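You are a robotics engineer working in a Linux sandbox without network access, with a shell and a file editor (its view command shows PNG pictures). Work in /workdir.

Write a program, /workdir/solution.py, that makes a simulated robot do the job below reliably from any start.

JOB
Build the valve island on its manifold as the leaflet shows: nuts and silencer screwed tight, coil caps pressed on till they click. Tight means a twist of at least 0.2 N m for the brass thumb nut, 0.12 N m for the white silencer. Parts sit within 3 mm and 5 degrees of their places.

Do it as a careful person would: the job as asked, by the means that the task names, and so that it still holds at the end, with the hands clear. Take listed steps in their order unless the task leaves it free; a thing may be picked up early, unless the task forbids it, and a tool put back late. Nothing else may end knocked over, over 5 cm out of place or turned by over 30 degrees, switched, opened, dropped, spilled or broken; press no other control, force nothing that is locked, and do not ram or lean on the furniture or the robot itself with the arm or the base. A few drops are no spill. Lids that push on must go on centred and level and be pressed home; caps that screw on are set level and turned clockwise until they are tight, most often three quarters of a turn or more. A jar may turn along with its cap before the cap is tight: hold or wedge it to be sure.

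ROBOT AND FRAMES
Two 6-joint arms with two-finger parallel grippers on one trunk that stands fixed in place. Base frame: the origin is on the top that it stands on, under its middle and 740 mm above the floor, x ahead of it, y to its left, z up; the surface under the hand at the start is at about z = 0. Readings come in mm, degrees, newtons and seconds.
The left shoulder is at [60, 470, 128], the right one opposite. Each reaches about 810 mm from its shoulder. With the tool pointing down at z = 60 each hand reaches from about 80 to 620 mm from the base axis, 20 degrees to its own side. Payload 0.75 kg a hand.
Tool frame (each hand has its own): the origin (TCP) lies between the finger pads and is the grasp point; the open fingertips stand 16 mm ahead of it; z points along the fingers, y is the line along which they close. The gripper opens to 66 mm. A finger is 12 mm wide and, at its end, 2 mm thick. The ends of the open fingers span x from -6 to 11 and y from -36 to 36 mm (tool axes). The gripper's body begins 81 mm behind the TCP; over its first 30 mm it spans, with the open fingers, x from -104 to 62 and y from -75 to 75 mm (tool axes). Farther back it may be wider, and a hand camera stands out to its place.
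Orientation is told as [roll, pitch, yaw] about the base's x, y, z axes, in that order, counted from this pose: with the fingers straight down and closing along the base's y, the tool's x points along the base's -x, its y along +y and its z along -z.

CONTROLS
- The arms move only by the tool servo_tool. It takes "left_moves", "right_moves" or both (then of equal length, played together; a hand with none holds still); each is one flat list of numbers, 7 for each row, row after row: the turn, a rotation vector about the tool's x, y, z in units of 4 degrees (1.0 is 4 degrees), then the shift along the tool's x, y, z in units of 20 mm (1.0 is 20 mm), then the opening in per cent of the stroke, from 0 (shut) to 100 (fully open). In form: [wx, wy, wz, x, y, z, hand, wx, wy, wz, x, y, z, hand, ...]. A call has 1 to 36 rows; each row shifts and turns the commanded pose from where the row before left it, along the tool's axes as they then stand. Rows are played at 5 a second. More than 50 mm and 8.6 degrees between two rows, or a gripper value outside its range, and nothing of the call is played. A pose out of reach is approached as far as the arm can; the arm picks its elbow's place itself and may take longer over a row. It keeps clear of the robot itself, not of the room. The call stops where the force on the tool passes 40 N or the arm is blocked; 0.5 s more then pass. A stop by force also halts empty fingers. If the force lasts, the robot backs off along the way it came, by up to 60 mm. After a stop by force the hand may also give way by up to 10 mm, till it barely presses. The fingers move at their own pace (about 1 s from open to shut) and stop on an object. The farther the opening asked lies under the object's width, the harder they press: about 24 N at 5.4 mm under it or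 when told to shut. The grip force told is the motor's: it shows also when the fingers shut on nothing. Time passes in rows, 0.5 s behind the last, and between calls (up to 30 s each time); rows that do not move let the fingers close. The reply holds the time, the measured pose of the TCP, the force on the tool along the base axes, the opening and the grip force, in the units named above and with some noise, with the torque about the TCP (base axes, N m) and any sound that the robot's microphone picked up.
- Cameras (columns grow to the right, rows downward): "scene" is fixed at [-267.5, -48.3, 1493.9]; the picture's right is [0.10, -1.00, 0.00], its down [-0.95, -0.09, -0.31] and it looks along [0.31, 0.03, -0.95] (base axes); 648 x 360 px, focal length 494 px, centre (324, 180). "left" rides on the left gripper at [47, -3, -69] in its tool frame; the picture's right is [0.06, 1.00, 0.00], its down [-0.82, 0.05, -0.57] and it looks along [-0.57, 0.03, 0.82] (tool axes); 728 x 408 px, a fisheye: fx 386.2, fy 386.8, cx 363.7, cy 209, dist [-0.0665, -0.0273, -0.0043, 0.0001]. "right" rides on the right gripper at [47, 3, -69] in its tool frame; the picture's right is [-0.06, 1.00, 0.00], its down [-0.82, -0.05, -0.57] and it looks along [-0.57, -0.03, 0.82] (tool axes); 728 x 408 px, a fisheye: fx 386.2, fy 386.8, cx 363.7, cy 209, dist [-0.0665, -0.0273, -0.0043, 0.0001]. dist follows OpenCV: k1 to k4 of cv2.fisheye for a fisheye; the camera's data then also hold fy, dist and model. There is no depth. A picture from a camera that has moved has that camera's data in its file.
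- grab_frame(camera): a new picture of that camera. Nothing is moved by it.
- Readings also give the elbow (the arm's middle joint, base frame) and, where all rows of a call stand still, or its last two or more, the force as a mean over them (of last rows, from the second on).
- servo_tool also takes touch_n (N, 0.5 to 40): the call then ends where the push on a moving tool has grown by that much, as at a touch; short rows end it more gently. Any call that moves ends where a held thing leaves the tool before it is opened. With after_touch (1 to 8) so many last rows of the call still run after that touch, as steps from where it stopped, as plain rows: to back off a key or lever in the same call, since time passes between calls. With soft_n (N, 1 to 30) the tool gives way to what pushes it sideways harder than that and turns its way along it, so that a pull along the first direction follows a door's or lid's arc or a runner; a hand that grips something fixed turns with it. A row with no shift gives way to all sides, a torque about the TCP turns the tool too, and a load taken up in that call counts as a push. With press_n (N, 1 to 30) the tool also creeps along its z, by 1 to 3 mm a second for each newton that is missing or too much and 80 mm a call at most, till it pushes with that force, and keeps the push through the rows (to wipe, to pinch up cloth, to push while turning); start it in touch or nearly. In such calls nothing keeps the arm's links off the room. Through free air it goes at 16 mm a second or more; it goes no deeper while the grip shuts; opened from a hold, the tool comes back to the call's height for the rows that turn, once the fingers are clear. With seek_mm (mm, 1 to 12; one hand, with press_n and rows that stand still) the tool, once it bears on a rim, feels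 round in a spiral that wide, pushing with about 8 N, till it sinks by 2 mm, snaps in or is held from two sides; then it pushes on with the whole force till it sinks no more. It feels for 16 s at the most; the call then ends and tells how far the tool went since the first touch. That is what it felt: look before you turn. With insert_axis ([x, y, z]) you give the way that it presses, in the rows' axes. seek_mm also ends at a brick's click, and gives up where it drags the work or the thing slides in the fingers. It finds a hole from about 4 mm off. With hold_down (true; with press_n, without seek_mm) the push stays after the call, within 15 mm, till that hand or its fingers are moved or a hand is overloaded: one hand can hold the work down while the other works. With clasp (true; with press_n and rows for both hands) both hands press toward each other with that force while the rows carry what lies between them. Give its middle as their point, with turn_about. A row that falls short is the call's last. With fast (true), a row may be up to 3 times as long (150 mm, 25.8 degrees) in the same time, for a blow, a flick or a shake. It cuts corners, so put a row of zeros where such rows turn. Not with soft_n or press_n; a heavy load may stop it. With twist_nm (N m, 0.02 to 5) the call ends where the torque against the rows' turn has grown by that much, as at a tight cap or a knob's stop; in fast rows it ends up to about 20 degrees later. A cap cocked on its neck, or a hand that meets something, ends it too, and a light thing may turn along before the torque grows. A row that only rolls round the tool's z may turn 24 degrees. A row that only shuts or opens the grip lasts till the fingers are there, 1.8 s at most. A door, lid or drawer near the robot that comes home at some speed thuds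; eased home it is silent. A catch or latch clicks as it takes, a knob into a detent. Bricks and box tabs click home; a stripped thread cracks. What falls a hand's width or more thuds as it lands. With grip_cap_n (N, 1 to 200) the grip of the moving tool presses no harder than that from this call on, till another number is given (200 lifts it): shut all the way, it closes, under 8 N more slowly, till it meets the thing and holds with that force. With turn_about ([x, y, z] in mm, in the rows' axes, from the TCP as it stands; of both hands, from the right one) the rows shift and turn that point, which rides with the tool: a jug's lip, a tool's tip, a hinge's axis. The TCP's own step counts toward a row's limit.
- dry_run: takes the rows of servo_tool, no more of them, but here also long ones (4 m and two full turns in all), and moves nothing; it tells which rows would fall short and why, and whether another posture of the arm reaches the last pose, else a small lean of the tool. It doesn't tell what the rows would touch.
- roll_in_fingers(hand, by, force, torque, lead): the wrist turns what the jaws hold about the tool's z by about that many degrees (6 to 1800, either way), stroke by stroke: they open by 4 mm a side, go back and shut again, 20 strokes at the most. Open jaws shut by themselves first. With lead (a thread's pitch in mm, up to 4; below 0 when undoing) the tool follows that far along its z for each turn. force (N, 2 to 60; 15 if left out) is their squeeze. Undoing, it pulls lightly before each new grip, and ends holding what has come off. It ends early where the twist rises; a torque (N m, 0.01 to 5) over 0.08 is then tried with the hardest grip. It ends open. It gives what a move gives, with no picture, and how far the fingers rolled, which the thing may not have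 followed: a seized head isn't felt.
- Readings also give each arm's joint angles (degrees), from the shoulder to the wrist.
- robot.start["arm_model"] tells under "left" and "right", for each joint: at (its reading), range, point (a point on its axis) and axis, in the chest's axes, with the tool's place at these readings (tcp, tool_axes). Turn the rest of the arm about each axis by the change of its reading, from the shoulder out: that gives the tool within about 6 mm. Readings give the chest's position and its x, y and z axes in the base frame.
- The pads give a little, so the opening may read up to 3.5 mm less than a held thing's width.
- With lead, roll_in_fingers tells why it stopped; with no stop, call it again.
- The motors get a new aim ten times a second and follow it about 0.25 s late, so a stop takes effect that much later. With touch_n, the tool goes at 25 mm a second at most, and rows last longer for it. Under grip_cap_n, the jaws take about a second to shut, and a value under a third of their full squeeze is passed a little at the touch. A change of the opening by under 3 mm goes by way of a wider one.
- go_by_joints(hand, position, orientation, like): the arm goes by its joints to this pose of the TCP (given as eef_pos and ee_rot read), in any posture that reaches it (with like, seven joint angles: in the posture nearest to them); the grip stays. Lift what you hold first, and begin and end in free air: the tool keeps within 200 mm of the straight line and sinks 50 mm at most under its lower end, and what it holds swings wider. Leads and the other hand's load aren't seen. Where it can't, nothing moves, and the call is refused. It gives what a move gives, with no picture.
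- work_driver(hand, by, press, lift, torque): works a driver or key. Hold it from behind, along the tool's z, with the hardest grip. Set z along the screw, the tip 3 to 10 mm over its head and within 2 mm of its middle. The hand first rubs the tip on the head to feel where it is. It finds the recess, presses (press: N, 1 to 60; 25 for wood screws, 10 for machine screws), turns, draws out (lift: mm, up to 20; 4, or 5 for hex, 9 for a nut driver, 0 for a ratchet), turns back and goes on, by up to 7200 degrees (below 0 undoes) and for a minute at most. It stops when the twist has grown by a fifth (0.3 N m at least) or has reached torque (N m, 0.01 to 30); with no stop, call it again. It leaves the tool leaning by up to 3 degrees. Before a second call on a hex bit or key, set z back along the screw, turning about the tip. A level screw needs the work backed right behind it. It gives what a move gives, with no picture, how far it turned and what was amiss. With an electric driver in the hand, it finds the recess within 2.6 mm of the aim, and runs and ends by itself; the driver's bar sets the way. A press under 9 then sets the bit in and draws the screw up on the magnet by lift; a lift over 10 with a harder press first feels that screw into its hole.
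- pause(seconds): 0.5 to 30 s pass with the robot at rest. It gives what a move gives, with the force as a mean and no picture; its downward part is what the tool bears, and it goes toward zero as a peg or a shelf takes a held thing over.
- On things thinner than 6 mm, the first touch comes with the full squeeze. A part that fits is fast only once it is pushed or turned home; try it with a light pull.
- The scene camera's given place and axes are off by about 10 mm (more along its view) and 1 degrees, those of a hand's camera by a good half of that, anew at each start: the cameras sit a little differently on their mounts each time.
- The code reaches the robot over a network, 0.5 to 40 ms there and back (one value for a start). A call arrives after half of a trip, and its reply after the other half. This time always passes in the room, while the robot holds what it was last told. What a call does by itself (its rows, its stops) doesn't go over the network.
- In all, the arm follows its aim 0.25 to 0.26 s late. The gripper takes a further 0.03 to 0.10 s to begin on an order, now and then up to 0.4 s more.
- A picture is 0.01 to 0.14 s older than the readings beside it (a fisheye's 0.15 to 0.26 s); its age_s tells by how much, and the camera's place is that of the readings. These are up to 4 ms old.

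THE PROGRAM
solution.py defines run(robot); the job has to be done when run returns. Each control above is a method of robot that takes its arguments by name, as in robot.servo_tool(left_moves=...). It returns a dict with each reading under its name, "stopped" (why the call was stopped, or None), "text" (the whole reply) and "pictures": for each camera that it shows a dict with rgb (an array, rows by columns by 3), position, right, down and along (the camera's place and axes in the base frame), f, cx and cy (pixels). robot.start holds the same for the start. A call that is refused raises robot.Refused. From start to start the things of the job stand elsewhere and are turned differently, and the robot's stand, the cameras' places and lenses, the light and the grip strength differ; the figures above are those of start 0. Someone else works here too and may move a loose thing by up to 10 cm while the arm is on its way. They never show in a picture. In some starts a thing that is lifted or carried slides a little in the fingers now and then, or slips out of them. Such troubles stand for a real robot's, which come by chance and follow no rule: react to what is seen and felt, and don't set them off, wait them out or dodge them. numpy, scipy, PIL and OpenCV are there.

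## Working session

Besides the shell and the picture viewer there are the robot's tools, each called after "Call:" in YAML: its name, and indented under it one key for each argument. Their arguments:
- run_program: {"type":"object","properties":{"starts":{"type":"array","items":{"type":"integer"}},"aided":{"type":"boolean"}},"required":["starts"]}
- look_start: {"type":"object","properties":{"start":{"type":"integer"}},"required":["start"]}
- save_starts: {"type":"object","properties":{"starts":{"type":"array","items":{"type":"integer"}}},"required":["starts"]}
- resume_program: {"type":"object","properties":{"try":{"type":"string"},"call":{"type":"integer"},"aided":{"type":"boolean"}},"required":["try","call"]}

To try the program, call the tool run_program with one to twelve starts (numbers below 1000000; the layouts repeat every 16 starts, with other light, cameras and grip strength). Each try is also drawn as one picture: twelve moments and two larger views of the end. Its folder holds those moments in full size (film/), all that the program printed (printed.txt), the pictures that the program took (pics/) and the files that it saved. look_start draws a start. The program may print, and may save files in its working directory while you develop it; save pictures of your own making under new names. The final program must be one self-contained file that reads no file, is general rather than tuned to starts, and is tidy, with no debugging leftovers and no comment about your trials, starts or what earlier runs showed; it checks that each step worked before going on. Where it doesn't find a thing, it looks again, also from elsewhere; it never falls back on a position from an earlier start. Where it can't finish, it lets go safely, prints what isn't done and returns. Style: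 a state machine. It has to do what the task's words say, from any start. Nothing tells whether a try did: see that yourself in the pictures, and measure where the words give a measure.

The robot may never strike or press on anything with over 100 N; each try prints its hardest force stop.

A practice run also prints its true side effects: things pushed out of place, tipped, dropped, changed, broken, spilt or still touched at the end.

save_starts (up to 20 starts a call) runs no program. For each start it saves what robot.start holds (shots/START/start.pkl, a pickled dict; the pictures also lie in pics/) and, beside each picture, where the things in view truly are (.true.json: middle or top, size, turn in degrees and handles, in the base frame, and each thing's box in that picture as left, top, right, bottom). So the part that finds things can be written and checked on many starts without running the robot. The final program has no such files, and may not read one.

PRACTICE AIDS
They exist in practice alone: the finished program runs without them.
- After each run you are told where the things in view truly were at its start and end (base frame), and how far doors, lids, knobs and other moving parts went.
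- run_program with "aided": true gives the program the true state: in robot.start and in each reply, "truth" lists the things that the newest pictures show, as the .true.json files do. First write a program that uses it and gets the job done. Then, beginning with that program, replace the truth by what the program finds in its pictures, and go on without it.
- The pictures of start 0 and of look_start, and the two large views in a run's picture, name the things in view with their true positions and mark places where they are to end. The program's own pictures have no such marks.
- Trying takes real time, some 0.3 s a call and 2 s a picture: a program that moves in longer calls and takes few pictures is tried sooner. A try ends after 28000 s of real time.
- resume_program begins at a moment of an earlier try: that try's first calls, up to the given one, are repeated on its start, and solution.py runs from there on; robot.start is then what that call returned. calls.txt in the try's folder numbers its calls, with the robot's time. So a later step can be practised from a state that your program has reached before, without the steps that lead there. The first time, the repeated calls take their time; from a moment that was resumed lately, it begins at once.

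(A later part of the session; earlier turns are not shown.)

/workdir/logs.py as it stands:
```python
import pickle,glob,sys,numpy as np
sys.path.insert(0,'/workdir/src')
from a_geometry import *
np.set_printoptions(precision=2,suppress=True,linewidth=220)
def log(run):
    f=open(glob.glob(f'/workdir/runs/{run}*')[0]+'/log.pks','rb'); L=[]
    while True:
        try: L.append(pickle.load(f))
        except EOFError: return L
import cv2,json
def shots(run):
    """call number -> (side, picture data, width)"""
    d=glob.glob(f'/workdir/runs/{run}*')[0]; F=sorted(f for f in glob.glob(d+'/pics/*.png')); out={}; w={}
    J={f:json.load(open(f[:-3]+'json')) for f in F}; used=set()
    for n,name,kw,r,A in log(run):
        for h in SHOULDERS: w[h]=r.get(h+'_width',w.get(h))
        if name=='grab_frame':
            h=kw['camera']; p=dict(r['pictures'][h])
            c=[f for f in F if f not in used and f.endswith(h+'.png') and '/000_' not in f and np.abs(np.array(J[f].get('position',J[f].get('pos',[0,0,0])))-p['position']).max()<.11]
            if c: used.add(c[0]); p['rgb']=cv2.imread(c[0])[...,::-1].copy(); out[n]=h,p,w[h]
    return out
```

```bash
cd /workdir && cat build.py devtail.py fake.py t7.py st.py tr.sh show.py
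```

```text
"""python3 build.py final | python3 build.py [key=value ...]  (keys: stop, run+call [resume], at, pre, extra)"""
import glob,re,sys
def source():
    out=''
    for f in sorted(glob.glob('/workdir/src/?_*.py')):
        s=open(f).read(); out+=re.sub(r'^from [a-z]_\w+ import \*\n','',s)
    return out
if __name__=='__main__':
    out=source()
    if sys.argv[1:]!=['final']:
        o=dict(a.split('=',1) for a in sys.argv[1:])
        if 'call' in o: o['call']=int(o['call']); o['state']=f"/workdir/runs/{o['run']}/st/{o['call']:04d}.pkl"; open(o['state'])
        out+=f"\n\nOPT = {o!r}\n"+open('/workdir/devtail.py').read()
        if 'extra' in o: out+='\n'+open(o['extra']).read()
    open('/workdir/solution.py','w').write(out); compile(out,'s','exec'); print(out.count('\n'),'lines')


# ================= DEV =================
import pickle as _pk, os as _os, json as _js, time as _tm, sys as _sys, traceback as _tb
np.set_printoptions(precision=2, suppress=True, linewidth=200)
class Rec:
    def __init__(s, robot, n=0):
        s.r, s.n, s.start, s.Refused = robot, n, robot.start, robot.Refused
        s.f = open('log.pks', 'wb'); s.t = open('trace.txt', 'w', buffering=1); s.t0 = _tm.time(); s.dump('start', {}, robot.start)
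    def dump(s, name, kw, r):
        r = dict(r); r['pictures'] = {k: {a: b for a, b in v.items() if a != 'rgb'} for k, v in (r.get('pictures') or {}).items()}
        _pk.dump((s.n, name, kw, r, ARMS()), s.f); s.f.flush()
    def __getattr__(s, name):
        if name.startswith('__'): raise AttributeError(name)
        def call(**kw):
            t = _tm.time()
            try: r = getattr(s.r, name)(**kw)
            except s.Refused as e:
                s.n += 1; s.dump(name, kw, {'refused': str(e)}); LOG('REFUSED', name, e); raise
            s.n += 1; s.dump(name, kw, r)
            h = kw.get('hand') or kw.get('camera') or ('left' if 'left_moves' in kw else 'right')
            o = {k: (len(v) // 7 if k.endswith('moves') else v) for k, v in kw.items() if k not in ('hand', 'camera', 'position', 'orientation', 'like', 'insert_axis')}
            a = ARM.get(h); x = ''
            if h + '_eef_pos' in r and a:
                T = a.calibration.tool(joints_for(h, tool_reading(r, h))); x = f"{T[:3, 3].round(1)} e{(T - a.meant)[:3, 3].round(1)} w{r[h + '_width']} g{r[h + '_grasp_force']} F{r[h + '_force']} T{-tool_reading(r, h)[:3, 2] @ r[h + '_ft_torque']:.2f} t{r['t']}"
            extra = [l for l in r['text'].split('\n') if l and not l.startswith(('t:', 'left_', 'right_', 'chest', 'truth', 'left joints', 'right joints'))] if name != 'grab_frame' else ''
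            s.t.write(f"  #{s.n} {name[:5]} {h[0]} {' '.join(f'{k[-7:]}={v}' for k, v in o.items())} {x} {extra or ''} [{_tm.time() - t:.1f}]\n")
            return r
        return call
ARM, REC = {}, []
def ARMS(): return {h: dict(aim=a.aim.copy(), goal=a.goal.copy(), ways=a.ways.copy(), sag=a.sag.copy(), opening=a.opening) for h, a in ARM.items() if hasattr(a, 'aim_known')}
def LOG(*a):
    if REC: REC[0].t.write(' '.join(map(str, a)) + '\n')
def dv(T):
    v = to_vector(T); v[:3] /= DEG; return v
def xyh(T): return np.r_[T[:3, 3], heading(T) / DEG]
_init = Arm.__init__
def _ai(s, robot, side): _init(s, robot, side); ARM[side] = s
Arm.__init__ = _ai
class _P(_pk.Pickler):
    def persistent_id(s, o):
        if isinstance(o, Rec): return 'robot'
        if isinstance(o, (Shape, Kind)):
            for k, v in globals().items():
                if v is o: return k
                if isinstance(v, Kind) and v.shape is o: return k + '.shape'
        if isinstance(o, np.ndarray) and o.shape[:2] == (408, 728): return 'None'
        if isinstance(o, type) and globals().get(o.__name__) is o and o.__module__ == __name__: return o.__name__
class _U(_pk.Unpickler):
    def persistent_load(s, k): return REC[0] if k == 'robot' else eval(k)
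def draw(p, things=(), s=1.5, others=(), gamma=.75, text=None):
    im = cv2.resize((255 * (p.rgb / 255.) ** gamma).astype(np.uint8), None, fx=s, fy=s, interpolation=cv2.INTER_CUBIC)
    for sh, T, oth in things:
        _, uv, n, t = p.edges(sh, T, oth)
        if not len(uv): continue
        d, w = p.nearest_edges(uv, n, t, 2)
        for u, g in zip(uv, (abs(d) < 1) & (w > 0)): cv2.circle(im, tuple(np.round(((u + .5) * s - .5) * 16).astype(int).tolist()), 10, (0, 255, 0) if g else (255, 0, 0), -1, cv2.LINE_AA, 4)
    if text: cv2.putText(im, text, (5, 18), 0, .55, (255, 255, 0), 1, cv2.LINE_AA)
    return im
def nameof(sh): return next((k.name for k in KINDS if k.shape is sh), 'manifold' if sh is MANIFOLD else 'group' if isinstance(sh, Group) else 'shape')
_fit = fit; FITS = {}; QUIET = [0]
def fit(views, pose, doubt, others=(), *a, **k):
    f = _fit(views, pose, doubt, others, *a, **k); p, sh = views[0]
    if not QUIET[0] and REC:
        LOG(f"    fit {nameof(sh)} s{f.support:.2f} n{f.points} at {xyh(f.pose)} tilt {tilt(f.pose) / DEG:.1f} d {dv(inverse(pose) @ f.pose)}")
        if FITS.get('p') is not p: FITS.update(p=p, l={}, n=REC[0].n)
        key = nameof(sh), round(f.pose[0, 3] / 15), round(f.pose[1, 3] / 15)
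        if key not in FITS['l'] or FITS['l'][key][0] < f.support: FITS['l'][key] = f.support, (sh, f.pose, others)
        FITS['dirty'] = True
    return f
def flush():
    if FITS.get('dirty'):
        _os.makedirs('dbg', exist_ok=True); FITS['dirty'] = False
        cv2.imwrite(f"dbg/{FITS['n']:04d}.jpg", draw(FITS['p'], [v[1] for v in FITS['l'].values()], text=f"#{FITS['n']} " + ' '.join(f'{k[0]} {v[0]:.2f}' for k, v in FITS['l'].items()))[..., ::-1])
_look = Arm.look
def _lk(s): flush(); return _look(s)
Arm.look = _lk
_fp = find_parts
def find_parts(*a, **k):
    QUIET[0] += 1; t = _tm.process_time()
    try: r = _fp(*a, **k)
    finally: QUIET[0] -= 1
    LOG('  found', a[1].name, *[xyh(p.pose).round() for p in r], f'{_tm.process_time() - t:.1f}s'); return r
_settle = Arm.land
def _st(s, goal, *a, **k):
    r = _settle(s, goal, *a, **k); LOG('    landed', goal[:3, 3], dv(inverse(goal) @ s.pose), 'sag', s.sag / DEG); return r
Arm.land = _st
def wrap(job_class):
    def make(name, f):
        def state(job):
            flush(); _os.makedirs('st', exist_ok=True); r = REC[0]
            with open(f'st/{r.n:04d}.pkl', 'wb') as h: _P(h).dump((job, name))
            k = job.steps[0] if job.steps else None
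            LOG(f"== {name} @{r.n} real {_tm.time() - r.t0:.0f} cpu {_tm.process_time():.0f}", k[0].name + str(k[1][:2, 3]) if k else '', 'part', xyh(job.part.pose) if job.part else '')
            if OPT.get('stop') and eval(OPT['stop']): raise SystemExit
            try: return f(job)
            except Exception as e: LOG('!! ', name, repr(e)); raise
        state.__name__ = name; return state
    for name in STATES:
        if hasattr(job_class, name): setattr(job_class, name, make(name, getattr(job_class, name)))
STATES = 'calibrate survey choose approach pick put_down mount screw press check search recover finish'.split()
wrap(Job)
_run = run
def run(robot):
    rec = Rec(robot, OPT.get('call', 0)); REC[:] = [rec]
    try:
        if OPT.get('state'):
            job, name = _U(open(OPT['state'], 'rb')).load()
            for a in job.arms:
                ARM[a.side] = a
            if OPT.get('pre'): exec(OPT['pre'], globals(), dict(job=job))
            job.run(getattr(job, OPT.get('at', name)))
        else:
            job = Job(rec); K = int(_os.getcwd().split('start')[-1])
            if OPT.get('only'): job.steps = [job.steps[i] for i in eval(OPT['only']).get(K, range(20))]
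            job.run(job.calibrate)
    except SystemExit: pass
    except Exception: LOG(_tb.format_exc()); print(_tb.format_exc()[-600:])
    flush(); print('real', round(_tm.time() - rec.t0), 'cpu', round(_tm.process_time()), 'calls', rec.n)
"""kinematic stand-in robot with ideal vision, for logic tests"""
import sys,os,pickle,copy,numpy as np
from scipy.spatial.transform import Rotation
np.set_printoptions(precision=2,suppress=True,linewidth=200)
def load(opt={}):
    import build
    G={'__name__':'sol'}; src=build.source()+f"\n\nOPT = {opt!r}\n"+open('/workdir/devtail.py').read()
    open('/tmp/sol.py','w').write(src); import types; m=types.ModuleType('sol'); sys.modules['sol']=m; exec(compile(src,'/tmp/sol.py','exec'),m.__dict__); return m
class Fake:
    class Refused(Exception): pass
    def __init__(s,m,start):
        s.m=m; s.start=start; s.cmd={h:m.tool_reading(start,h) for h in m.SHOULDERS}; s.w={h:66. for h in s.cmd}; s.t=0; s.held=lambda:0
    def reply(s):
        r=dict(s.start,stopped=None,text='',t=round(s.t,1),pictures={})
        for h,T in s.cmd.items():
            a=s.m.ARM.get(h); q=s.m.joints_for(h,T)
            if a: q=q+a.sag-a.ways*a.FRICTION
            T=s.m.forward(h,q); r[h+'_eef_pos']=T[:3,3].tolist(); r[h+'_ee_rot']=Rotation.from_matrix((T@s.m.DOWN)[:3,:3]).as_euler('xyz',degrees=True).tolist(); r[h+'_width']=round(max(s.w[h],s.held()),1)
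        return r
    def servo_tool(s,left_moves=None,right_moves=None,**k):
        for h,R in (('left',left_moves),('right',right_moves)):
            if R:
                R=np.reshape(R,(-1,7)); assert len(R)<=36
                for r in R:
                    assert np.linalg.norm(r[:3])*4<=(8.6 if r[[0,1,3,4,5]].any() else 24) and np.linalg.norm(r[3:6])*20<=50,r
                    s.cmd[h]=s.cmd[h]@s.m.from_vector(r[:6]*s.m.spread(4,20)); s.w[h]=r[6]*.66; s.t+=.2
        s.t+=.5; return s.reply()
    def go_by_joints(s,hand,position,orientation,like=None):
        s.cmd[hand]=s.m.tool_reading({hand+'_eef_pos':position,hand+'_ee_rot':orientation},hand); return s.reply()
    def grab_frame(s,camera): return dict(text='',pictures={camera:s.start['pictures'][camera]})
# offline logic test from a saved state with ideal vision
from fake import *
import time,glob
def prep(m,run,call=None,out='/tmp/f'):
    os.makedirs(out,exist_ok=True); os.chdir(out); d=glob.glob(f'/workdir/runs/{run}*')[0]
    if call is None: call=int(next(l for l in open(d+'/trace.txt') if l.startswith('== choose')).split()[2][1:])
    st=pickle.load(open(f"/workdir/shots/{int(d.split('start')[1])%16}/start.pkl",'rb')); f=Fake(m,st); r=m.Rec(f); m.REC[:]=[r]
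    old,name=m._U(open(f'{d}/st/{call:04d}.pkl','rb')).load()
    job=m.Job(r)
    for a,o in zip(job.arms,old.arms):
        for k in ('calibration','aim','goal','ways','sag','q'): setattr(a,k,getattr(o,k))
        a.aim_known=True; f.cmd[a.side]=m.forward(a.side,a.aim)
        if o is old.arm: job.arm=a
    job.fixed=old.fixed; job.parts=[m.Part(p.kind,p.pose) for p in old.parts]; job.bare.bare=old.bare.bare; job.calibrated=True; job.surveys=1
    f.held=lambda: job.part.kind.width if job.part and job.arm.opening==0 else 0
    class P:
        def __init__(s,a): s.pose=a.pose@a.calibration.mount
    m.Arm.look=lambda a:P(a)
    m.Arm.twist=property(lambda a:.4)
    m.Arm.sounds=property(lambda a:'snap',lambda a,v:None)
    m.BareTable.add=lambda *a:None
    m.fit=lambda views,pose,*a,**k:m.Fit(pose,np.eye(6),.9,100)
    m.scan=lambda views,poses,*a,**k:[(1,p) for p in poses]*2
    m.examine=m.identify=lambda p,kind,pose,*a,**k:m.Fit(pose,np.eye(6),.9,100)
    def stop(job): raise SystemExit
    m.Job.survey=stop
    return job,name
if __name__=='__main__':
  for run in sys.argv[1:]:
    m=load(); job,name=prep(m,run); t=time.time()
    try: job.run(job.choose)
    except SystemExit: pass
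    L=open('trace.txt').read().split('\n'); out=''
    for l in L:
        if l.startswith(('== mo','== pu','== se')): out+={'mo':'M','pu':'r','se':'S'}[l[3:5]]
        if l.startswith('!!'): out+=l[:70]
    print(run,out,'left',len(job.steps),'sim',round(m.REC[0].r.t),'calls',m.REC[0].n,'cpu',round(time.time()-t))
"""st.py RUNPREFIX : one line per mounted part"""
import sys,glob,re
for d in sorted(glob.glob(f'/workdir/runs/{sys.argv[1]}*')):
    print(d.split('/')[-1]); line=''; state=None; best={}
    def flush():
        global line,best
        for k,v in best.items(): line+=f' {v[1]}'
        best={}
    for l in open(d+'/trace.txt'):
        l=re.sub(r' +',' ',l)
        m=re.match(r'== (\w+) @(\d+) real (\d+) cpu \d+ ?([a-z ]*)',l)
        if m:
            flush(); state=m[1]
            if state=='choose':
                if line.strip(): print(line[:int(sys.argv[2]) if len(sys.argv)>2 else 230])
                line=f' @{m[2]} {m[4].split()[-1] if m[4].split() else ""}:'
            else: line+=' '+{'approach':'A','pick':'P','mount':'M','check':'C','put_down':'D'}.get(state,state.upper())
        elif l.startswith('!!'): flush(); line+=' !!'+l.split('(',1)[-1][1:40]
        elif 'grab_' in l: flush()
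        elif l.startswith(' fit') and state in('approach','mount','check','put_down'):
            m=re.match(r' fit ([a-z ]+) s([\d.]+) n(\d+) at \[([^]]*)\] tilt ([\d.]+) d \[([^]]*)\]',l); s=float(m[2]); k=m[1]
            if k=='group': continue
            dd=[float(x) for x in m[6].split()]
            txt=f"{s:.2f}"+(f"(t{m[5]})" if float(m[5])>2.5 and state!='approach' else '')
            if k not in best or best[k][0]<s: best[k]=s,txt
        elif 'seek_mm' in l: line+=' seek'
    flush(); print(line[:230])
#!/bin/bash
# tr.sh RUN [from to] : compact trace
f=$(ls -d /workdir/runs/$1*| head -1)/trace.txt
awk -v a=${2:-0} -v b=${3:-99999} '/^  #/{n=substr($1,2)+0} /^==/{n=substr($3,2)+0} n>=a&&n<=b' $f | grep -v grab_ | sed -E 's/ +/ /g; s/\[ /[/g; s/ \]/]/g; s/t_moves=//; s/ t[0-9.]+ / /; s/ \[[0-9.]+\]$//; s/servo //; s/real [0-9]+ cpu [0-9]+ //' | cut -c1-${W:-200}
import sys,glob,cv2,numpy as np
run=glob.glob(f'/workdir/runs/{sys.argv[1]}*')[0]; ims=[]
sc=float(sys.argv[2]); 
for n in sys.argv[3:]:
    f=glob.glob(f'{run}/dbg/{int(n):04d}.jpg') if n[0]!='p' else glob.glob(f'{run}/pics/{int(n[1:]):03d}_*.png')
    im=cv2.imread(f[0]); im=cv2.resize(im,(int(728*sc),int(408*sc)),interpolation=cv2.INTER_AREA); ims.append(im)
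k=max(1,int(1500//(728*sc)))
while len(ims)%k: ims.append(ims[0]*0)
cv2.imwrite('/workdir/v/a.png',np.vstack([np.hstack(ims[i:i+k]) for i in range(0,len(ims),k)]))
```

```bash
cd /workdir && cat t16.py; python3 st.py 017 260; ls runs
```

```text
from logs import *
def seq(run,a,b):
    out=''
    for n,name,kw,r,A in log(run):
        if a<=n<=b and name=='servo_tool':
            h='left' if 'left_moves' in kw else 'right'; T=tool_reading(r,h); q=joints_for(h,T); rows=len(kw[h+'_moves'])//7
            if r[h+'_grasp_force']>5:
                if 'grip_cap_n' in kw: T0=T; out+='\n  '
                else:
                    d=T[:3,:3].T@(T0[:3,3]-T[:3,3]); F=T[:3,:3].T@r[h+'_force']
                    out+=f"[{q[5]/DEG:.0f} T{-T[:3,2]@r[h+'_ft_torque']:.2f} x{d[0]:.1f} F{F[0]:.0f},{F[1]:.0f} w{r[h+'_width']}] "
    print(run,a,out[-900:])
if __name__=='__main__':
    seq('017_start1',469,489); seq('017_start6',304,346); seq('017_start6',368,407); seq('017_start6',427,449); seq('017_start5',313,351)
017_start1
 CALIBRATE SURVEY
 @103 plate: A 0.98 P M 0.97 C 1.00
 @123 plate: A 1.00 P M 0.96 seek 0.98 C 1.00
 @146 plate: A 0.95 P D 0.94
 @160 plate: A 0.98 0.95 P M 0.94 C 0.98
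 @181 plate: A 0.94 P D 0.96
 @199 plate: A 0.99 0.98 P M 0.91 C 0.99
 @220 valve: A 0.94 P M 0.86 C 0.91
 @239 valve: A 0.89 P M 0.83 C 0.83
 @259 valve: A 0.81 P D 0.78
 @276 valve: A 0.66 0.97 P M 0.76 C 0.83
 @295 valve: A 0.65 P D 0.90
 @312 valve: A 0.68 0.94 P M 0.90 C 0.95
 @332 bar: A 0.81 P M 0.96 C 0.87
 @359 nut: A 0.91 P D 0.75
 @375 nut: A 0.86 0.92 P M 0.89 SCREW !!the fingers missed the brass nut')
 RECOVER C 0.70 SCREW !!the fingers missed the brass nut')
 RECOVER C 0.68 SCREW !!stopped in row 7 (left hand): the held  RECOVER C 0.86 SCREW !!stopped in row 8 (left hand): the force
 @490 nut: A 0.85 P M 0.80 seek 0.81 SCREW !!stopped in row 8 (right hand): the forc RECOVER C 0.78 SCREW !!stopped in row 9 (right hand): the held RECOVER C 0.70 SCREW !!stopped in row 8 (right hand): the held RECOVER C 0.89 SCREW !!stopped in row 8 (right ha
 @597 nut: A 0.90 0.84 0.82 P !!stopped in row 6 (right hand): the held RECOVER SEARCH SURVEY
 @655 nut: A 0.30 SEARCH
 @667 nut: A 0.16 SEARCH SURVEY
 @713 nut: A 0.28 SEARCH
 @725 nut: A 0.22 SEARCH
 @737 nut: A 0.15 SEARCH SURVEY
 @789 nut: A 0.29 FINISH
017_start2
 CALIBRATE SURVEY
 @100 plate: A 0.93 P M 0.96 C 0.98
 @120 plate: A 0.95 P M 0.97 C 0.98
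 @137 plate: A 0.94 P M 0.95 C 0.99
 @155 plate: A 0.91 P D 0.92
 @170 plate: A 0.94 P M 0.93 C 0.99
 @190 valve: A 0.82 P M 0.96 C 0.92
 @210 valve: A 0.84 P M 0.77 C 0.81
 @227 valve: !!no silver valve can be taken')
 RECOVER SEARCH
 @240 valve: !!no silver valve can be taken')
 RECOVER SEARCH
 @253 valve: A 0.23 SEARCH
 @265 valve: A 0.16 SEARCH
 @277 valve: A 0.26 SEARCH
 @291 valve: !!no silver valve can be taken')
 RECOVER SEARCH
 @304 valve: !!no silver valve can be taken')
 RECOVER SEARCH
 @317 valve: A 0.28 SEARCH
 @329 valve: !!no silver valve can be taken')
 RECOVER SEARCH
 @340 valve: !!no silver valve can be taken')
 RECOVER SEARCH
 @351 valve: !!no silver valve can be taken')
 RECOVER SEARCH SURVEY
 @398 valve: A 0.80 P !!the fingers cannot get down beside the  RECOVER SEARCH
 @412 valve: A 0.75 P !!the fingers cannot get down beside the  RECOVER SEARCH
 @428 valve: A 0.91 P !!the fingers cannot get down beside the  RECOVER SEARCH
 @444 valve: A 0.89 P !!the fingers cannot get down beside the  RECOVER SEARCH
 @460 valve: FINISH
017_start5
 CALIBRATE SURVEY
 @100 plate: A 0.98 P M 0.91 C 0.99
 @117 plate: A 0.98 P M 0.91 seek 0.90 C 0.98
 @141 plate: A 0.97 P M 0.91 C 0.99
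 @159 plate: A 0.94 P M 0.88 seek 0.93 C 0.99
 @179 valve: A 0.91 P M 0.75 seek 0.78 C 0.92
 @200 valve: A 0.90 P M 0.74 C 0.79
 @217 valve: A 0.91 P M 0.79 C 0.87
 @234 valve: A 0.82 P M 0.87 seek 0.79 C 0.82
 @255 bar: A 0.74 P M 0.94 C 0.96
 @277 nut: A 0.93 P D 0.83
 @294 nut: A 0.92 P M 0.87 SCREW C 0.81
 @352 nut: A 0.96 0.86 P M 0.82 SCREW !!the fingers missed the brass nut')
 RECOVER C 0.84 SCREW !!stopped in row 13 (right hand): the hel RECOVER C 0.95 SCREW !!stopped in row 9 (right hand): the forc RECOVER C 0.89 SCREW !!stopped in row 7 (right hand): the 
 @483 nut: A 0.31 SEARCH
 @495 nut: A 0.23 SEARCH
 @507 nut: A 0.27 SEARCH
 @519 nut: A 0.26 SEARCH
 @531 nut: A 0.27 SEARCH
 @543 nut: A 0.14 SEARCH SURVEY
 @589 nut: A 0.32 SEARCH
 @601 nut: A 0.19 SEARCH SURVEY
 @653 nut: FINISH
017_start6
 CALIBRATE SURVEY
 @100 plate: A 0.98 P M 0.91 C 0.99
 @122 plate: A 0.97 P M 0.92 C 1.00
 @141 plate: A 0.96 P M 0.91 C 0.99
 @159 plate: A 0.99 P M 0.94 C 0.99
 @179 valve: A 0.94 P M 0.86 C 0.86
 @199 valve: A 0.87 P M 0.78 C 0.81
 @218 valve: A 0.87 P M 0.82 C 0.83
 @236 valve: A 0.92 P M 0.88 seek 0.85 C 0.79
 @258 bar: A 0.96 P M 0.94 C 0.93
 @285 nut: A 0.62 P M 0.78 SCREW C 0.86
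 @347 nut: A 0.88 P M 0.88 SCREW C 0.85
 @408 silencer: A 0.76 P M 0.73 SCREW C 0.78
 @450 coil: A 0.81 P D 0.83
 @464 coil: A 0.83 P M 0.79 C 0.63
 @491 coil: A 0.80 P D 0.78
 @507 coil: A 0.81 P M 0.71 C 0.65
 @533 coil: A 0.87 P M 0.73(t6.1) seek 0.71 0.70 seek 0.72 0.72 seek 0.72 !!the coil does not go on')
 RECOVER D 0.76(t5.0)
 @585 coil: A 0.80 P M 0.77 seek 0.69 0.72 C 0.54
 @622 coil: A 0.46 SEARCH
 @633 coil: A 0.48 SEARCH
 @642 coil: A 0.31 SEARCH
 @651 coil: A 0.65
 @654 coil: A 0.50
 @657 coil: A 0.62 P !!the fingers cannot get down beside the  RECOVER SEARCH
 @673 coil: A 0.00 SEARCH
 @682 coil: A 0.54 SEARCH
 @691 coil: A 0.41 SEARCH
 @700 coil: A 0.39 SEARCH
 @709 coil: A 0.46 SEARCH
 @718 coil: A 0.43 SEARCH
 @727 coil: A 0.41 SEARCH
 @736 coil: A 0.46 SEARCH
 @745 coil: A 0.42 SEARCH
 @754 coil: A 0.37 SEARCH
 @763 coil: A 0.43 SEARCH
 @772 coil: A 0.43 SEARCH
 @781 coil: A 0.43 SEARCH
 @790 coil: A 0.44 SEARCH FINISH
002_start6
003_start0
004_start0
004_start1
004_start2
005_start0
005_start13
005_start7
006_start0
006_start1
006_start10
006_start11
006_start2
006_start3
006_start4
006_start5
006_start6
006_start7
006_start8
006_start9
007_start0
007_start1
008_start3
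009_start1
010_start1
011_start1
012_start1
013_start1
014_start1
014_start2
014_start5
014_start6
015_start1
016_start2
017_start1
017_start2
017_start5
017_start6
018_start1
018_start2
```

```bash
cd /workdir && python3 t16.py; W=220 ./tr.sh 017_start6 300 346 | head -70
```

```text
017_start1 469 
  [104 T0.16 x1.6 F0,3 w24.7] [107 T0.13 x0.7 F0,5 w24.6] [111 T0.11 x-0.2 F-0,1 w24.9] [113 T0.14 x-0.6 F2,7 w24.4] [116 T0.20 x-0.9 F-3,-2 w24.4] [118 T0.22 x-1.0 F-2,-3 w24.4] [121 T0.27 x-1.3 F-1,1 w24.5] [124 T0.26 x-1.7 F-1,1 w24.4] [127 T0.30 x-2.4 F-1,0 w24.7] [131 T0.18 x-3.1 F4,5 w24.7] [133 T0.26 x-3.6 F4,4 w24.3] [137 T0.23 x-4.3 F4,3 w23.8] [139 T0.28 x-4.8 F7,6 w24.0] [142 T0.30 x-5.5 F9,7 w24.0] [144 T0.34 x-6.0 F6,4 w24.1] 
017_start6 304 
  [104 T0.06 x1.3 F0,-2 w24.6] 
  [104 T0.08 x-0.1 F1,-1 w24.5] 
  [104 T0.08 x-0.5 F0,-2 w24.3] 
  [104 T0.05 x0.1 F1,2 w24.4] 
  [105 T0.02 x-0.2 F-0,-0 w24.6] 
  [105 T0.07 x0.0 F1,1 w24.3] 
  [104 T0.02 x0.2 F1,-1 w24.3] 
  [104 T0.04 x-0.4 F1,0 w24.3] 
  [103 T0.23 x-3.9 F3,4 w24.0] [106 T0.26 x-4.6 F4,5 w24.0] [109 T0.27 x-5.1 F2,2 w24.0] [113 T0.14 x-5.7 F3,2 w23.2] [114 T0.40 x-5.9 F3,3 w23.5] 
017_start6 368 
  [104 T0.03 x-0.3 F-0,2 w24.8] 
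  [105 T0.03 x0.8 F-1,-2 w25.0] 
  [104 T0.03 x0.1 F0,-2 w24.2] 
  [105 T0.02 x0.2 F1,5 w24.2] 
  [104 T0.05 x1.3 F-1,-4 w24.9] 
  [104 T0.03 x0.4 F1,5 w24.4] 
  [105 T-0.01 x1.1 F-0,3 w24.3] 
  [105 T0.03 x0.6 F1,7 w24.8] 
  [104 T0.18 x-6.5 F2,4 w23.5] [104 T0.51 x-6.5 F1,2 w23.4] 
017_start6 427 
  [105 T0.02 x-1.6 F-0,-0 w21.6] 
  [105 T0.05 x0.3 F-0,-0 w21.4] 
  [105 T0.02 x-0.5 F-3,-10 w21.7] 
  [104 T0.03 x-1.9 F1,3 w21.4] 
  [103 T0.35 x5.8 F-2,-3 w21.7] 
017_start5 313 
  [104 T0.01 x-1.5 F1,-4 w24.5] 
  [104 T0.03 x-4.0 F2,-1 w24.4] 
  [104 T0.05 x-3.2 F-0,-2 w24.3] 
  [105 T0.03 x-2.4 F0,-4 w24.2] 
  [105 T0.07 x-2.1 F0,-1 w24.4] 
  [104 T0.03 x-1.6 F-1,-4 w24.8] 
  [105 T-0.02 x-1.8 F0,-1 w24.0] 
  [105 T0.01 x-2.6 F-1,-5 w24.3] 
  [103 T0.35 x-6.0 F2,-1 w24.1] 
 #300 l 3 [-20.2 124.1 97.3] e[-0. 0.3 1.5] w24.7 g33.1 F[2.1, -1.5, 1.1] T0.03
 #301 l 4 [-19.5 124. 90.2] e[0.7 0.2 2.5] w24.7 g33.6 F[0.4, -0.2, 7.1] T0.02
 #302 l 3 [-19.5 124. 90.1] e[0.7 0.2 6.9] w24.7 g33.4 F[0.1, 1.7, 14.5] T-0.02
 #303 l 1 [-19.5 124.1 90.1] e[0. 0.1 -0.] w24.7 g33.0 F[3.7, -2.2, 3.2] T0.01
 #304 l 3 [-19.8 124.4 89.7] e[-0.3 0.4 -0.4] w32.3 g0.1 F[4.0, -3.5, 0.9] T0.04
== screw @304 brass nut[-22. 120.] part [-21.46 120.15 71.92 30.75]
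 #305 l 9 [-23.1 120.9 88.1] e[-1.1 0.9 -0.9] w33.9 g0.1 F[-3.2, 3.9, -1.1] T0.02
 #306 l 5 [-23.5 120.4 88.1] e[-1.5 0.4 -0.9] w33.9 g0.0 F[-3.9, 4.3, -1.4] T0.00
 #307 l 3 p_cap_n=200.0 [-21.7 121.2 88.] e[0.3 1.2 -1.] w24.6 g33.7 F[-1.7, 3.3, 0.4] T-0.04
 #308 l 13 [-22.4 119.8 87.7] e[-0.4 -0.2 -1.3] w24.6 g32.7 F[-0.6, 1.5, 0.1] T0.06
 #309 l 3 [-22.4 119.7 87.7] e[-0.4 -0.3 -1.3] w33.6 g0.1 F[0.0, -0.3, 0.1] T-0.00
 #310 l 13 [-23.1 119.8 87.6] e[-1.1 -0.2 -1.4] w33.6 g0.1 F[-0.7, -0.4, 0.0] T0.01
 #311 l 3 p_cap_n=200.0 [-21.8 120.5 87.6] e[0.2 0.5 -1.4] w24.5 g33.5 F[2.2, -1.5, -0.5] T0.01
 #312 l 13 [-21.6 120.4 87.] e[0.4 0.4 -2.] w24.5 g33.6 F[0.1, 1.4, 0.8] T0.08
 #313 l 3 [-21.7 120.4 87.] e[0.3 0.4 -2.] w33.5 g0.1 F[1.2, 0.1, 0.7] T-0.00
 #314 l 13 [-23. 119.4 87.4] e[-1. -0.6 -1.6] w33.5 g0.0 F[-0.1, 0.0, -0.2] T-0.00
 #315 l 3 p_cap_n=200.0 [-21.8 120.1 87.7] e[0.2 0.1 -1.3] w24.3 g33.3 F[0.7, 1.5, 0.1] T0.03
 #316 l 13 [-21.3 120.4 86.8] e[0.7 0.4 -2.2] w24.3 g33.1 F[-1.1, 2.2, 0.8] T0.08
 #317 l 3 [-21.5 120.1 86.9] e[0.5 0.1 -2.1] w34.1 g0.1 F[-0.4, 1.4, -1.3] T-0.01
 #318 l 13 [-23. 119.4 86.9] e[-1. -0.6 -2.1] w34.1 g0.1 F[0.0, 1.2, 0.8] T0.01
 #319 l 3 p_cap_n=200.0 [-21.5 120.3 87.] e[0.5 0.3 -2.] w24.2 g32.7 F[-1.2, 1.8, -0.2] T-0.01
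 #320 l 13 [-21.6 120.3 86.3] e[0.4 0.3 -2.7] w24.4 g32.7 F[1.7, -1.2, -0.3] T0.05
 #321 l 3 [-21.6 120.3 86.3] e[0.4 0.3 -2.7] w34.1 g0.0 F[0.4, -0.8, -0.2] T-0.01
 #322 l 13 [-22.4 119.7 86.5] e[-0.4 -0.3 -2.5] w34.1 g0.1 F[1.6, -2.4, 0.5] T0.03
 #323 l 3 p_cap_n=200.0 [-21.6 120.2 86.6] e[0.4 0.2 -2.4] w24.7 g32.8 F[0.7, -0.9, -1.4] T-0.01
 #324 l 13 [-21.5 120.4 85.8] e[0.5 0.4 -3.2] w24.6 g33.4 F[-0.2, 0.3, 0.3] T0.02
 #325 l 3 [-21.8 120.1 85.9] e[0.2 0.1 -3.1] w33.6 g0.0 F[-1.7, 1.4, -1.3] T0.00
 #326 l 13 [-22.7 119.5 86.2] e[-0.7 -0.5 -2.8] w33.6 g0.1 F[-1.4, 2.6, -1.3] T-0.03
 #327 l 3 p_cap_n=200.0 [-21.6 120.3 86.5] e[0.4 0.3 -2.5] w24.3 g33.2 F[-0.6, 2.1, 0.4] T-0.03
 #328 l 13 [-21.6 120.3 86.] e[0.4 0.3 -3.] w24.3 g33.0 F[1.2, -0.9, -0.4] T0.07
 #329 l 3 [-21.7 120.3 86.] e[0.3 0.3 -3.] w33.6 g0.1 F[0.6, -0.4, -0.2] T0.00
 #330 l 13 [-23. 119.6 85.8] e[-1. -0.4 -3.2] w33.6 g0.0 F[-2.3, 1.4, -0.8] T0.03
 #331 l 3 p_cap_n=200.0 [-22. 120.5 86.2] e[0. 0.5 -2.8] w24.3 g33.4 F[1.2, -0.9, -0.2] T0.02
 #332 l 13 [-22.1 120.3 85.7] e[-0.1 0.3 -3.3] w24.3 g33.1 F[0.2, 1.6, -0.1] T0.02
 #333 l 3 [-22.5 120.2 85.8] e[-0.5 0.2 -3.2] w33.9 g0.0 F[-1.3, 1.3, -1.7] T-0.00
 #334 l 13 [-22.9 118.8 85.7] e[-0.9 -1.2 -3.3] w33.9 g0.0 F[2.1, -2.6, 1.2] T0.00
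 #335 l 3 p_cap_n=200.0 [-22. 120.1 85.7] e[0. 0.1 -3.3] w24.3 g32.5 F[0.5, 0.0, 0.6] T-0.01
 #336 l 13 [-21.7 120.5 85.2] e[0.3 0.5 -3.8] w24.3 g33.4 F[1.3, 0.4, -0.1] T0.04
 #337 l 3 [-22.4 119.4 85.3] e[-0.4 -0.6 -3.7] w34.0 g0.0 F[0.5, -0.6, -0.8] T-0.01
 #338 l 13 [-24.1 119. 85.7] e[-2.1 -1. -3.3] w34.0 g0.0 F[-1.4, 0.1, -0.3] T-0.04
 #339 l 3 p_cap_n=200.0 [-21.6 120.9 85.7] e[0.4 0.9 -3.3] w24.4 g33.0 F[-0.9, 2.7, 0.1] T-0.00
 #340 l 13 [-17.9 122.3 85.2] e[4.1 2.3 -3.8] w24.0 g33.2 F[4.4, -2.5, 0.4] T0.23
 #341 l 3 [-17.2 122.5 85.3] e[4.8 2.5 -3.7] w24.0 g32.5 F[5.4, -3.0, 0.1] T0.26
 #342 l 3 [-16.8 122.6 85.4] e[5.2 2.6 -3.6] w24.0 g32.7 F[2.7, -0.5, -0.6] T0.27
 #343 l 3 [-16. 122.6 85.4] e[6. 2.6 -3.6] w23.2 g33.0 F[3.7, -1.0, -1.3] T0.14
 #344 l 3 [-15.8 122.6 85.4] e[6.2 2.6 -3.6] w23.5 g33.3 F[4.2, -1.3, -2.7] T0.40
 #345 l 3 [-22.2 119.4 85.6] e[-0.2 -0.6 -3.4] w34.6 g0.0 F[-0.9, 0.6, -1.3] T-0.05
 #346 l 5 [-24. 121. 113.1] e[-2. 1. 1.1] w34.6 g0.1 F[-0.2, 0.1, -3.4] T-0.00
== check @346 brass nut[-22. 120.] part [-21.46 120.15 71.92 30.75]
```

```bash
cd /workdir && W=330 ./tr.sh 017_start6 541 575 | grep -v "fit coil" | head -60
```

```text
 #541 r 7 [-57.1 -328.1 28.3] e[-0.4 0.7 0.7] w42.2 g0.0 F[2.1, -0.3, 2.7] T0.03
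 #542 r 4 p_cap_n=200 [-57.3 -327.6 28.4] e[-0.2 0.5 0.1] w25.0 g32.9 F[3.6, 2.2, 0.5] T-0.04
 #543 r 6 [-57. -327.8 55.9] e[0.1 0.4 2.6] w25.0 g32.9 F[0.4, -0.1, -4.6] T-0.03
== mount @543 coil[17. -24.] part [-57.58 -320.85 -0.79 96.26]
 #544 r 36 [-35.6 -19.4 116.3] e[-45.9 4.6 -27.] w25.0 g32.8 F[-5.4, -9.8, -1.9] T-0.03
 #545 r 5 [11.1 -24.3 138.8] e[0.8 -0.3 -4.5] w25.0 g33.5 F[2.4, 4.9, 1.9] T-0.04
 fit group s0.53 n2533 at [0.09 -0.57 -0.33 0.] tilt 0.1 d [-0.13 -0.04 0. 0.09 -0.57 -0.33]
 #547 r 8 [10.1 -21.8 130.8] e[0.2 2.5 -0.5] w25.0 g33.1 F[5.7, 12.4, 1.6] T-0.04
 #548 r 9 [9.7 -23.8 129.5] e[-0.3 0.6 -1.8] w25.0 g32.6 F[5.7, 12.0, 0.6] T0.00
 #549 r 9 [10.7 -24.1 128.6] e[0.7 0.3 -2.7] w25.0 g32.7 F[7.6, 13.1, 1.0] T-0.00
 #550 r 9 [9.8 -23.6 126.5] e[-0.2 0.8 -4.8] w25.0 g33.2 F[6.3, 14.6, 0.3] T0.01
 landed [10.04 -24.41 131.33] [-0.2 -0.41 -0.39 -1.97 -0.84 4.4] sag [0.18 1.26 -0.68 0.38 0.95 -0.19]
 #551 r 3 [9.8 -23.7 125.5] e[-0.3 0.7 1.1] w25.0 g32.4 F[5.8, 11.7, 3.4] T0.00
 #552 r 4 [9.7 -23.8 125.3] e[-0.3 0.6 9.2] w25.0 g33.1 F[3.5, 8.4, 7.7] T-0.00
 fit group s0.54 n1802 at [0.16 -0.61 -0.42 -0.01] tilt 0.1 d [-0.05 -0.03 -0.01 0.16 -0.61 -0.42]
 #554 r 4 press_n=12 seek_mm=4 [7.4 -25.5 107.6] e[-2.6 -1.1 -8.6] w25.0 g32.9 F[-3.3, -4.9, -0.1] T-0.03 ['the right tool went since the first touch: [-2.5, -1.9, -17.9]', 'stopped in row 4 (right hand): it sank and bears again, or is held from two sides; the commanded pose is now the measured one']
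 #555 go_by r [7.6 -25.2 107.3] e[0.2 0.3 -0.3] w25.0 g32.7 F[2.0, 6.0, 4.8] T-0.03
 #556 r 7 [6.7 -26.5 131.1] e[-0.6 -1. -9.5] w25.0 g33.0 F[-0.1, 2.1, -3.2] T-0.03
 fit group s0.52 n1875 at [-0.11 -0.35 -0.04 -0.] tilt 0.1 d [-0.06 -0.05 -0. -0.11 -0.35 -0.04]
 #558 r 8 [11.2 -25.8 126.1] e[1.5 -1.4 -5.4] w25.0 g32.5 F[5.9, 12.2, 1.3] T-0.05
 #559 r 9 [11.6 -26. 127.3] e[1.9 -1.7 -4.2] w25.0 g32.7 F[1.2, 0.9, -2.9] T-0.02
 #560 r 9 [11. -24.7 127.] e[1.3 -0.4 -4.5] w25.0 g33.1 F[5.9, 12.7, 0.4] T-0.02
 #561 r 9 [9.9 -25. 125.9] e[0.2 -0.6 -5.5] w25.0 g33.0 F[6.2, 13.6, 2.0] T0.01
 landed [9.76 -24.39 131.47] [-0.26 -0.01 -0.14 -1.88 0.61 5.2] sag [0.07 1.33 -0.2 0.33 0.6 -0.09]
 #562 r 3 [10. -24.7 125.4] e[0.2 -0.3 0.9] w25.0 g33.2 F[5.7, 12.2, 3.4] T0.01
 #563 r 4 [10.2 -24.3 125.5] e[0.5 0. 9.] w25.0 g33.0 F[3.7, 9.5, 7.6] T0.02
 fit group s0.53 n1720 at [0.13 -0.6 -0.44 -0.01] tilt 0.1 d [-0.08 -0.04 -0.01 0.13 -0.6 -0.44]
 #565 r 4 press_n=12 seek_mm=4 [13.4 -23.3 125.8] e[3.7 1.1 9.4] w25.0 g33.4 F[-1.6, 3.2, 15.5] T0.02 ['the right tool went since the first touch: [3.2, 0.9, 0.3]']
 #566 go_by r [13.6 -22.9 125.9] e[0.2 0.4 0.1] w25.0 g33.4 F[0.3, 0.8, 1.0] T0.01
 #567 r 4 [12.8 -23.9 134.] e[-0.5 -0.7 -6.5] w25.0 g32.8 F[-4.6, -8.5, -3.0] T0.01
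 fit group s0.60 n1536 at [-0.1 -0.8 -0.34 -0.] tilt 0.1 d [-0.1 -0.04 -0. -0.1 -0.8 -0.34]
 #569 r 8 [11. -25.3 132.3] e[1.3 -0.6 1.6] w25.0 g33.1 F[3.8, 9.7, 0.8] T0.00
 #570 r 9 [9.8 -25.5 129.9] e[0.2 -0.8 -0.7] w25.0 g33.5 F[4.7, 10.4, 1.1] T0.04
 #571 r 9 [8.9 -24.1 131.4] e[-0.8 0.6 0.8] w25.0 g33.5 F[3.9, 9.1, 1.1] T0.00
 #572 r 9 [9.3 -26. 125.3] e[-0.3 -1.2 -5.3] w25.0 g33.2 F[5.4, 13.5, 2.4] T0.03
 landed [9.74 -24.82 131.03] [-0.16 -0.19 -0.13 -2.43 1.2 5.19] sag [0.02 1.22 -0.15 0.21 0.51 -0.14]
 #573 r 3 [9.5 -25.8 125.2] e[-0.3 -0.9 1.2] w25.0 g33.1 F[5.1, 11.0, 5.2] T0.03
 #574 r 4 [9.7 -24.6 125.1] e[0.1 0.2 9.4] w25.0 g33.1 F[3.8, 7.4, 8.2] T0.02
 fit group s0.52 n1751 at [0.31 -0.54 -0.42 -0.01] tilt 0.1 d [-0.11 -0.04 -0.01 0.31 -0.54 -0.42]
```

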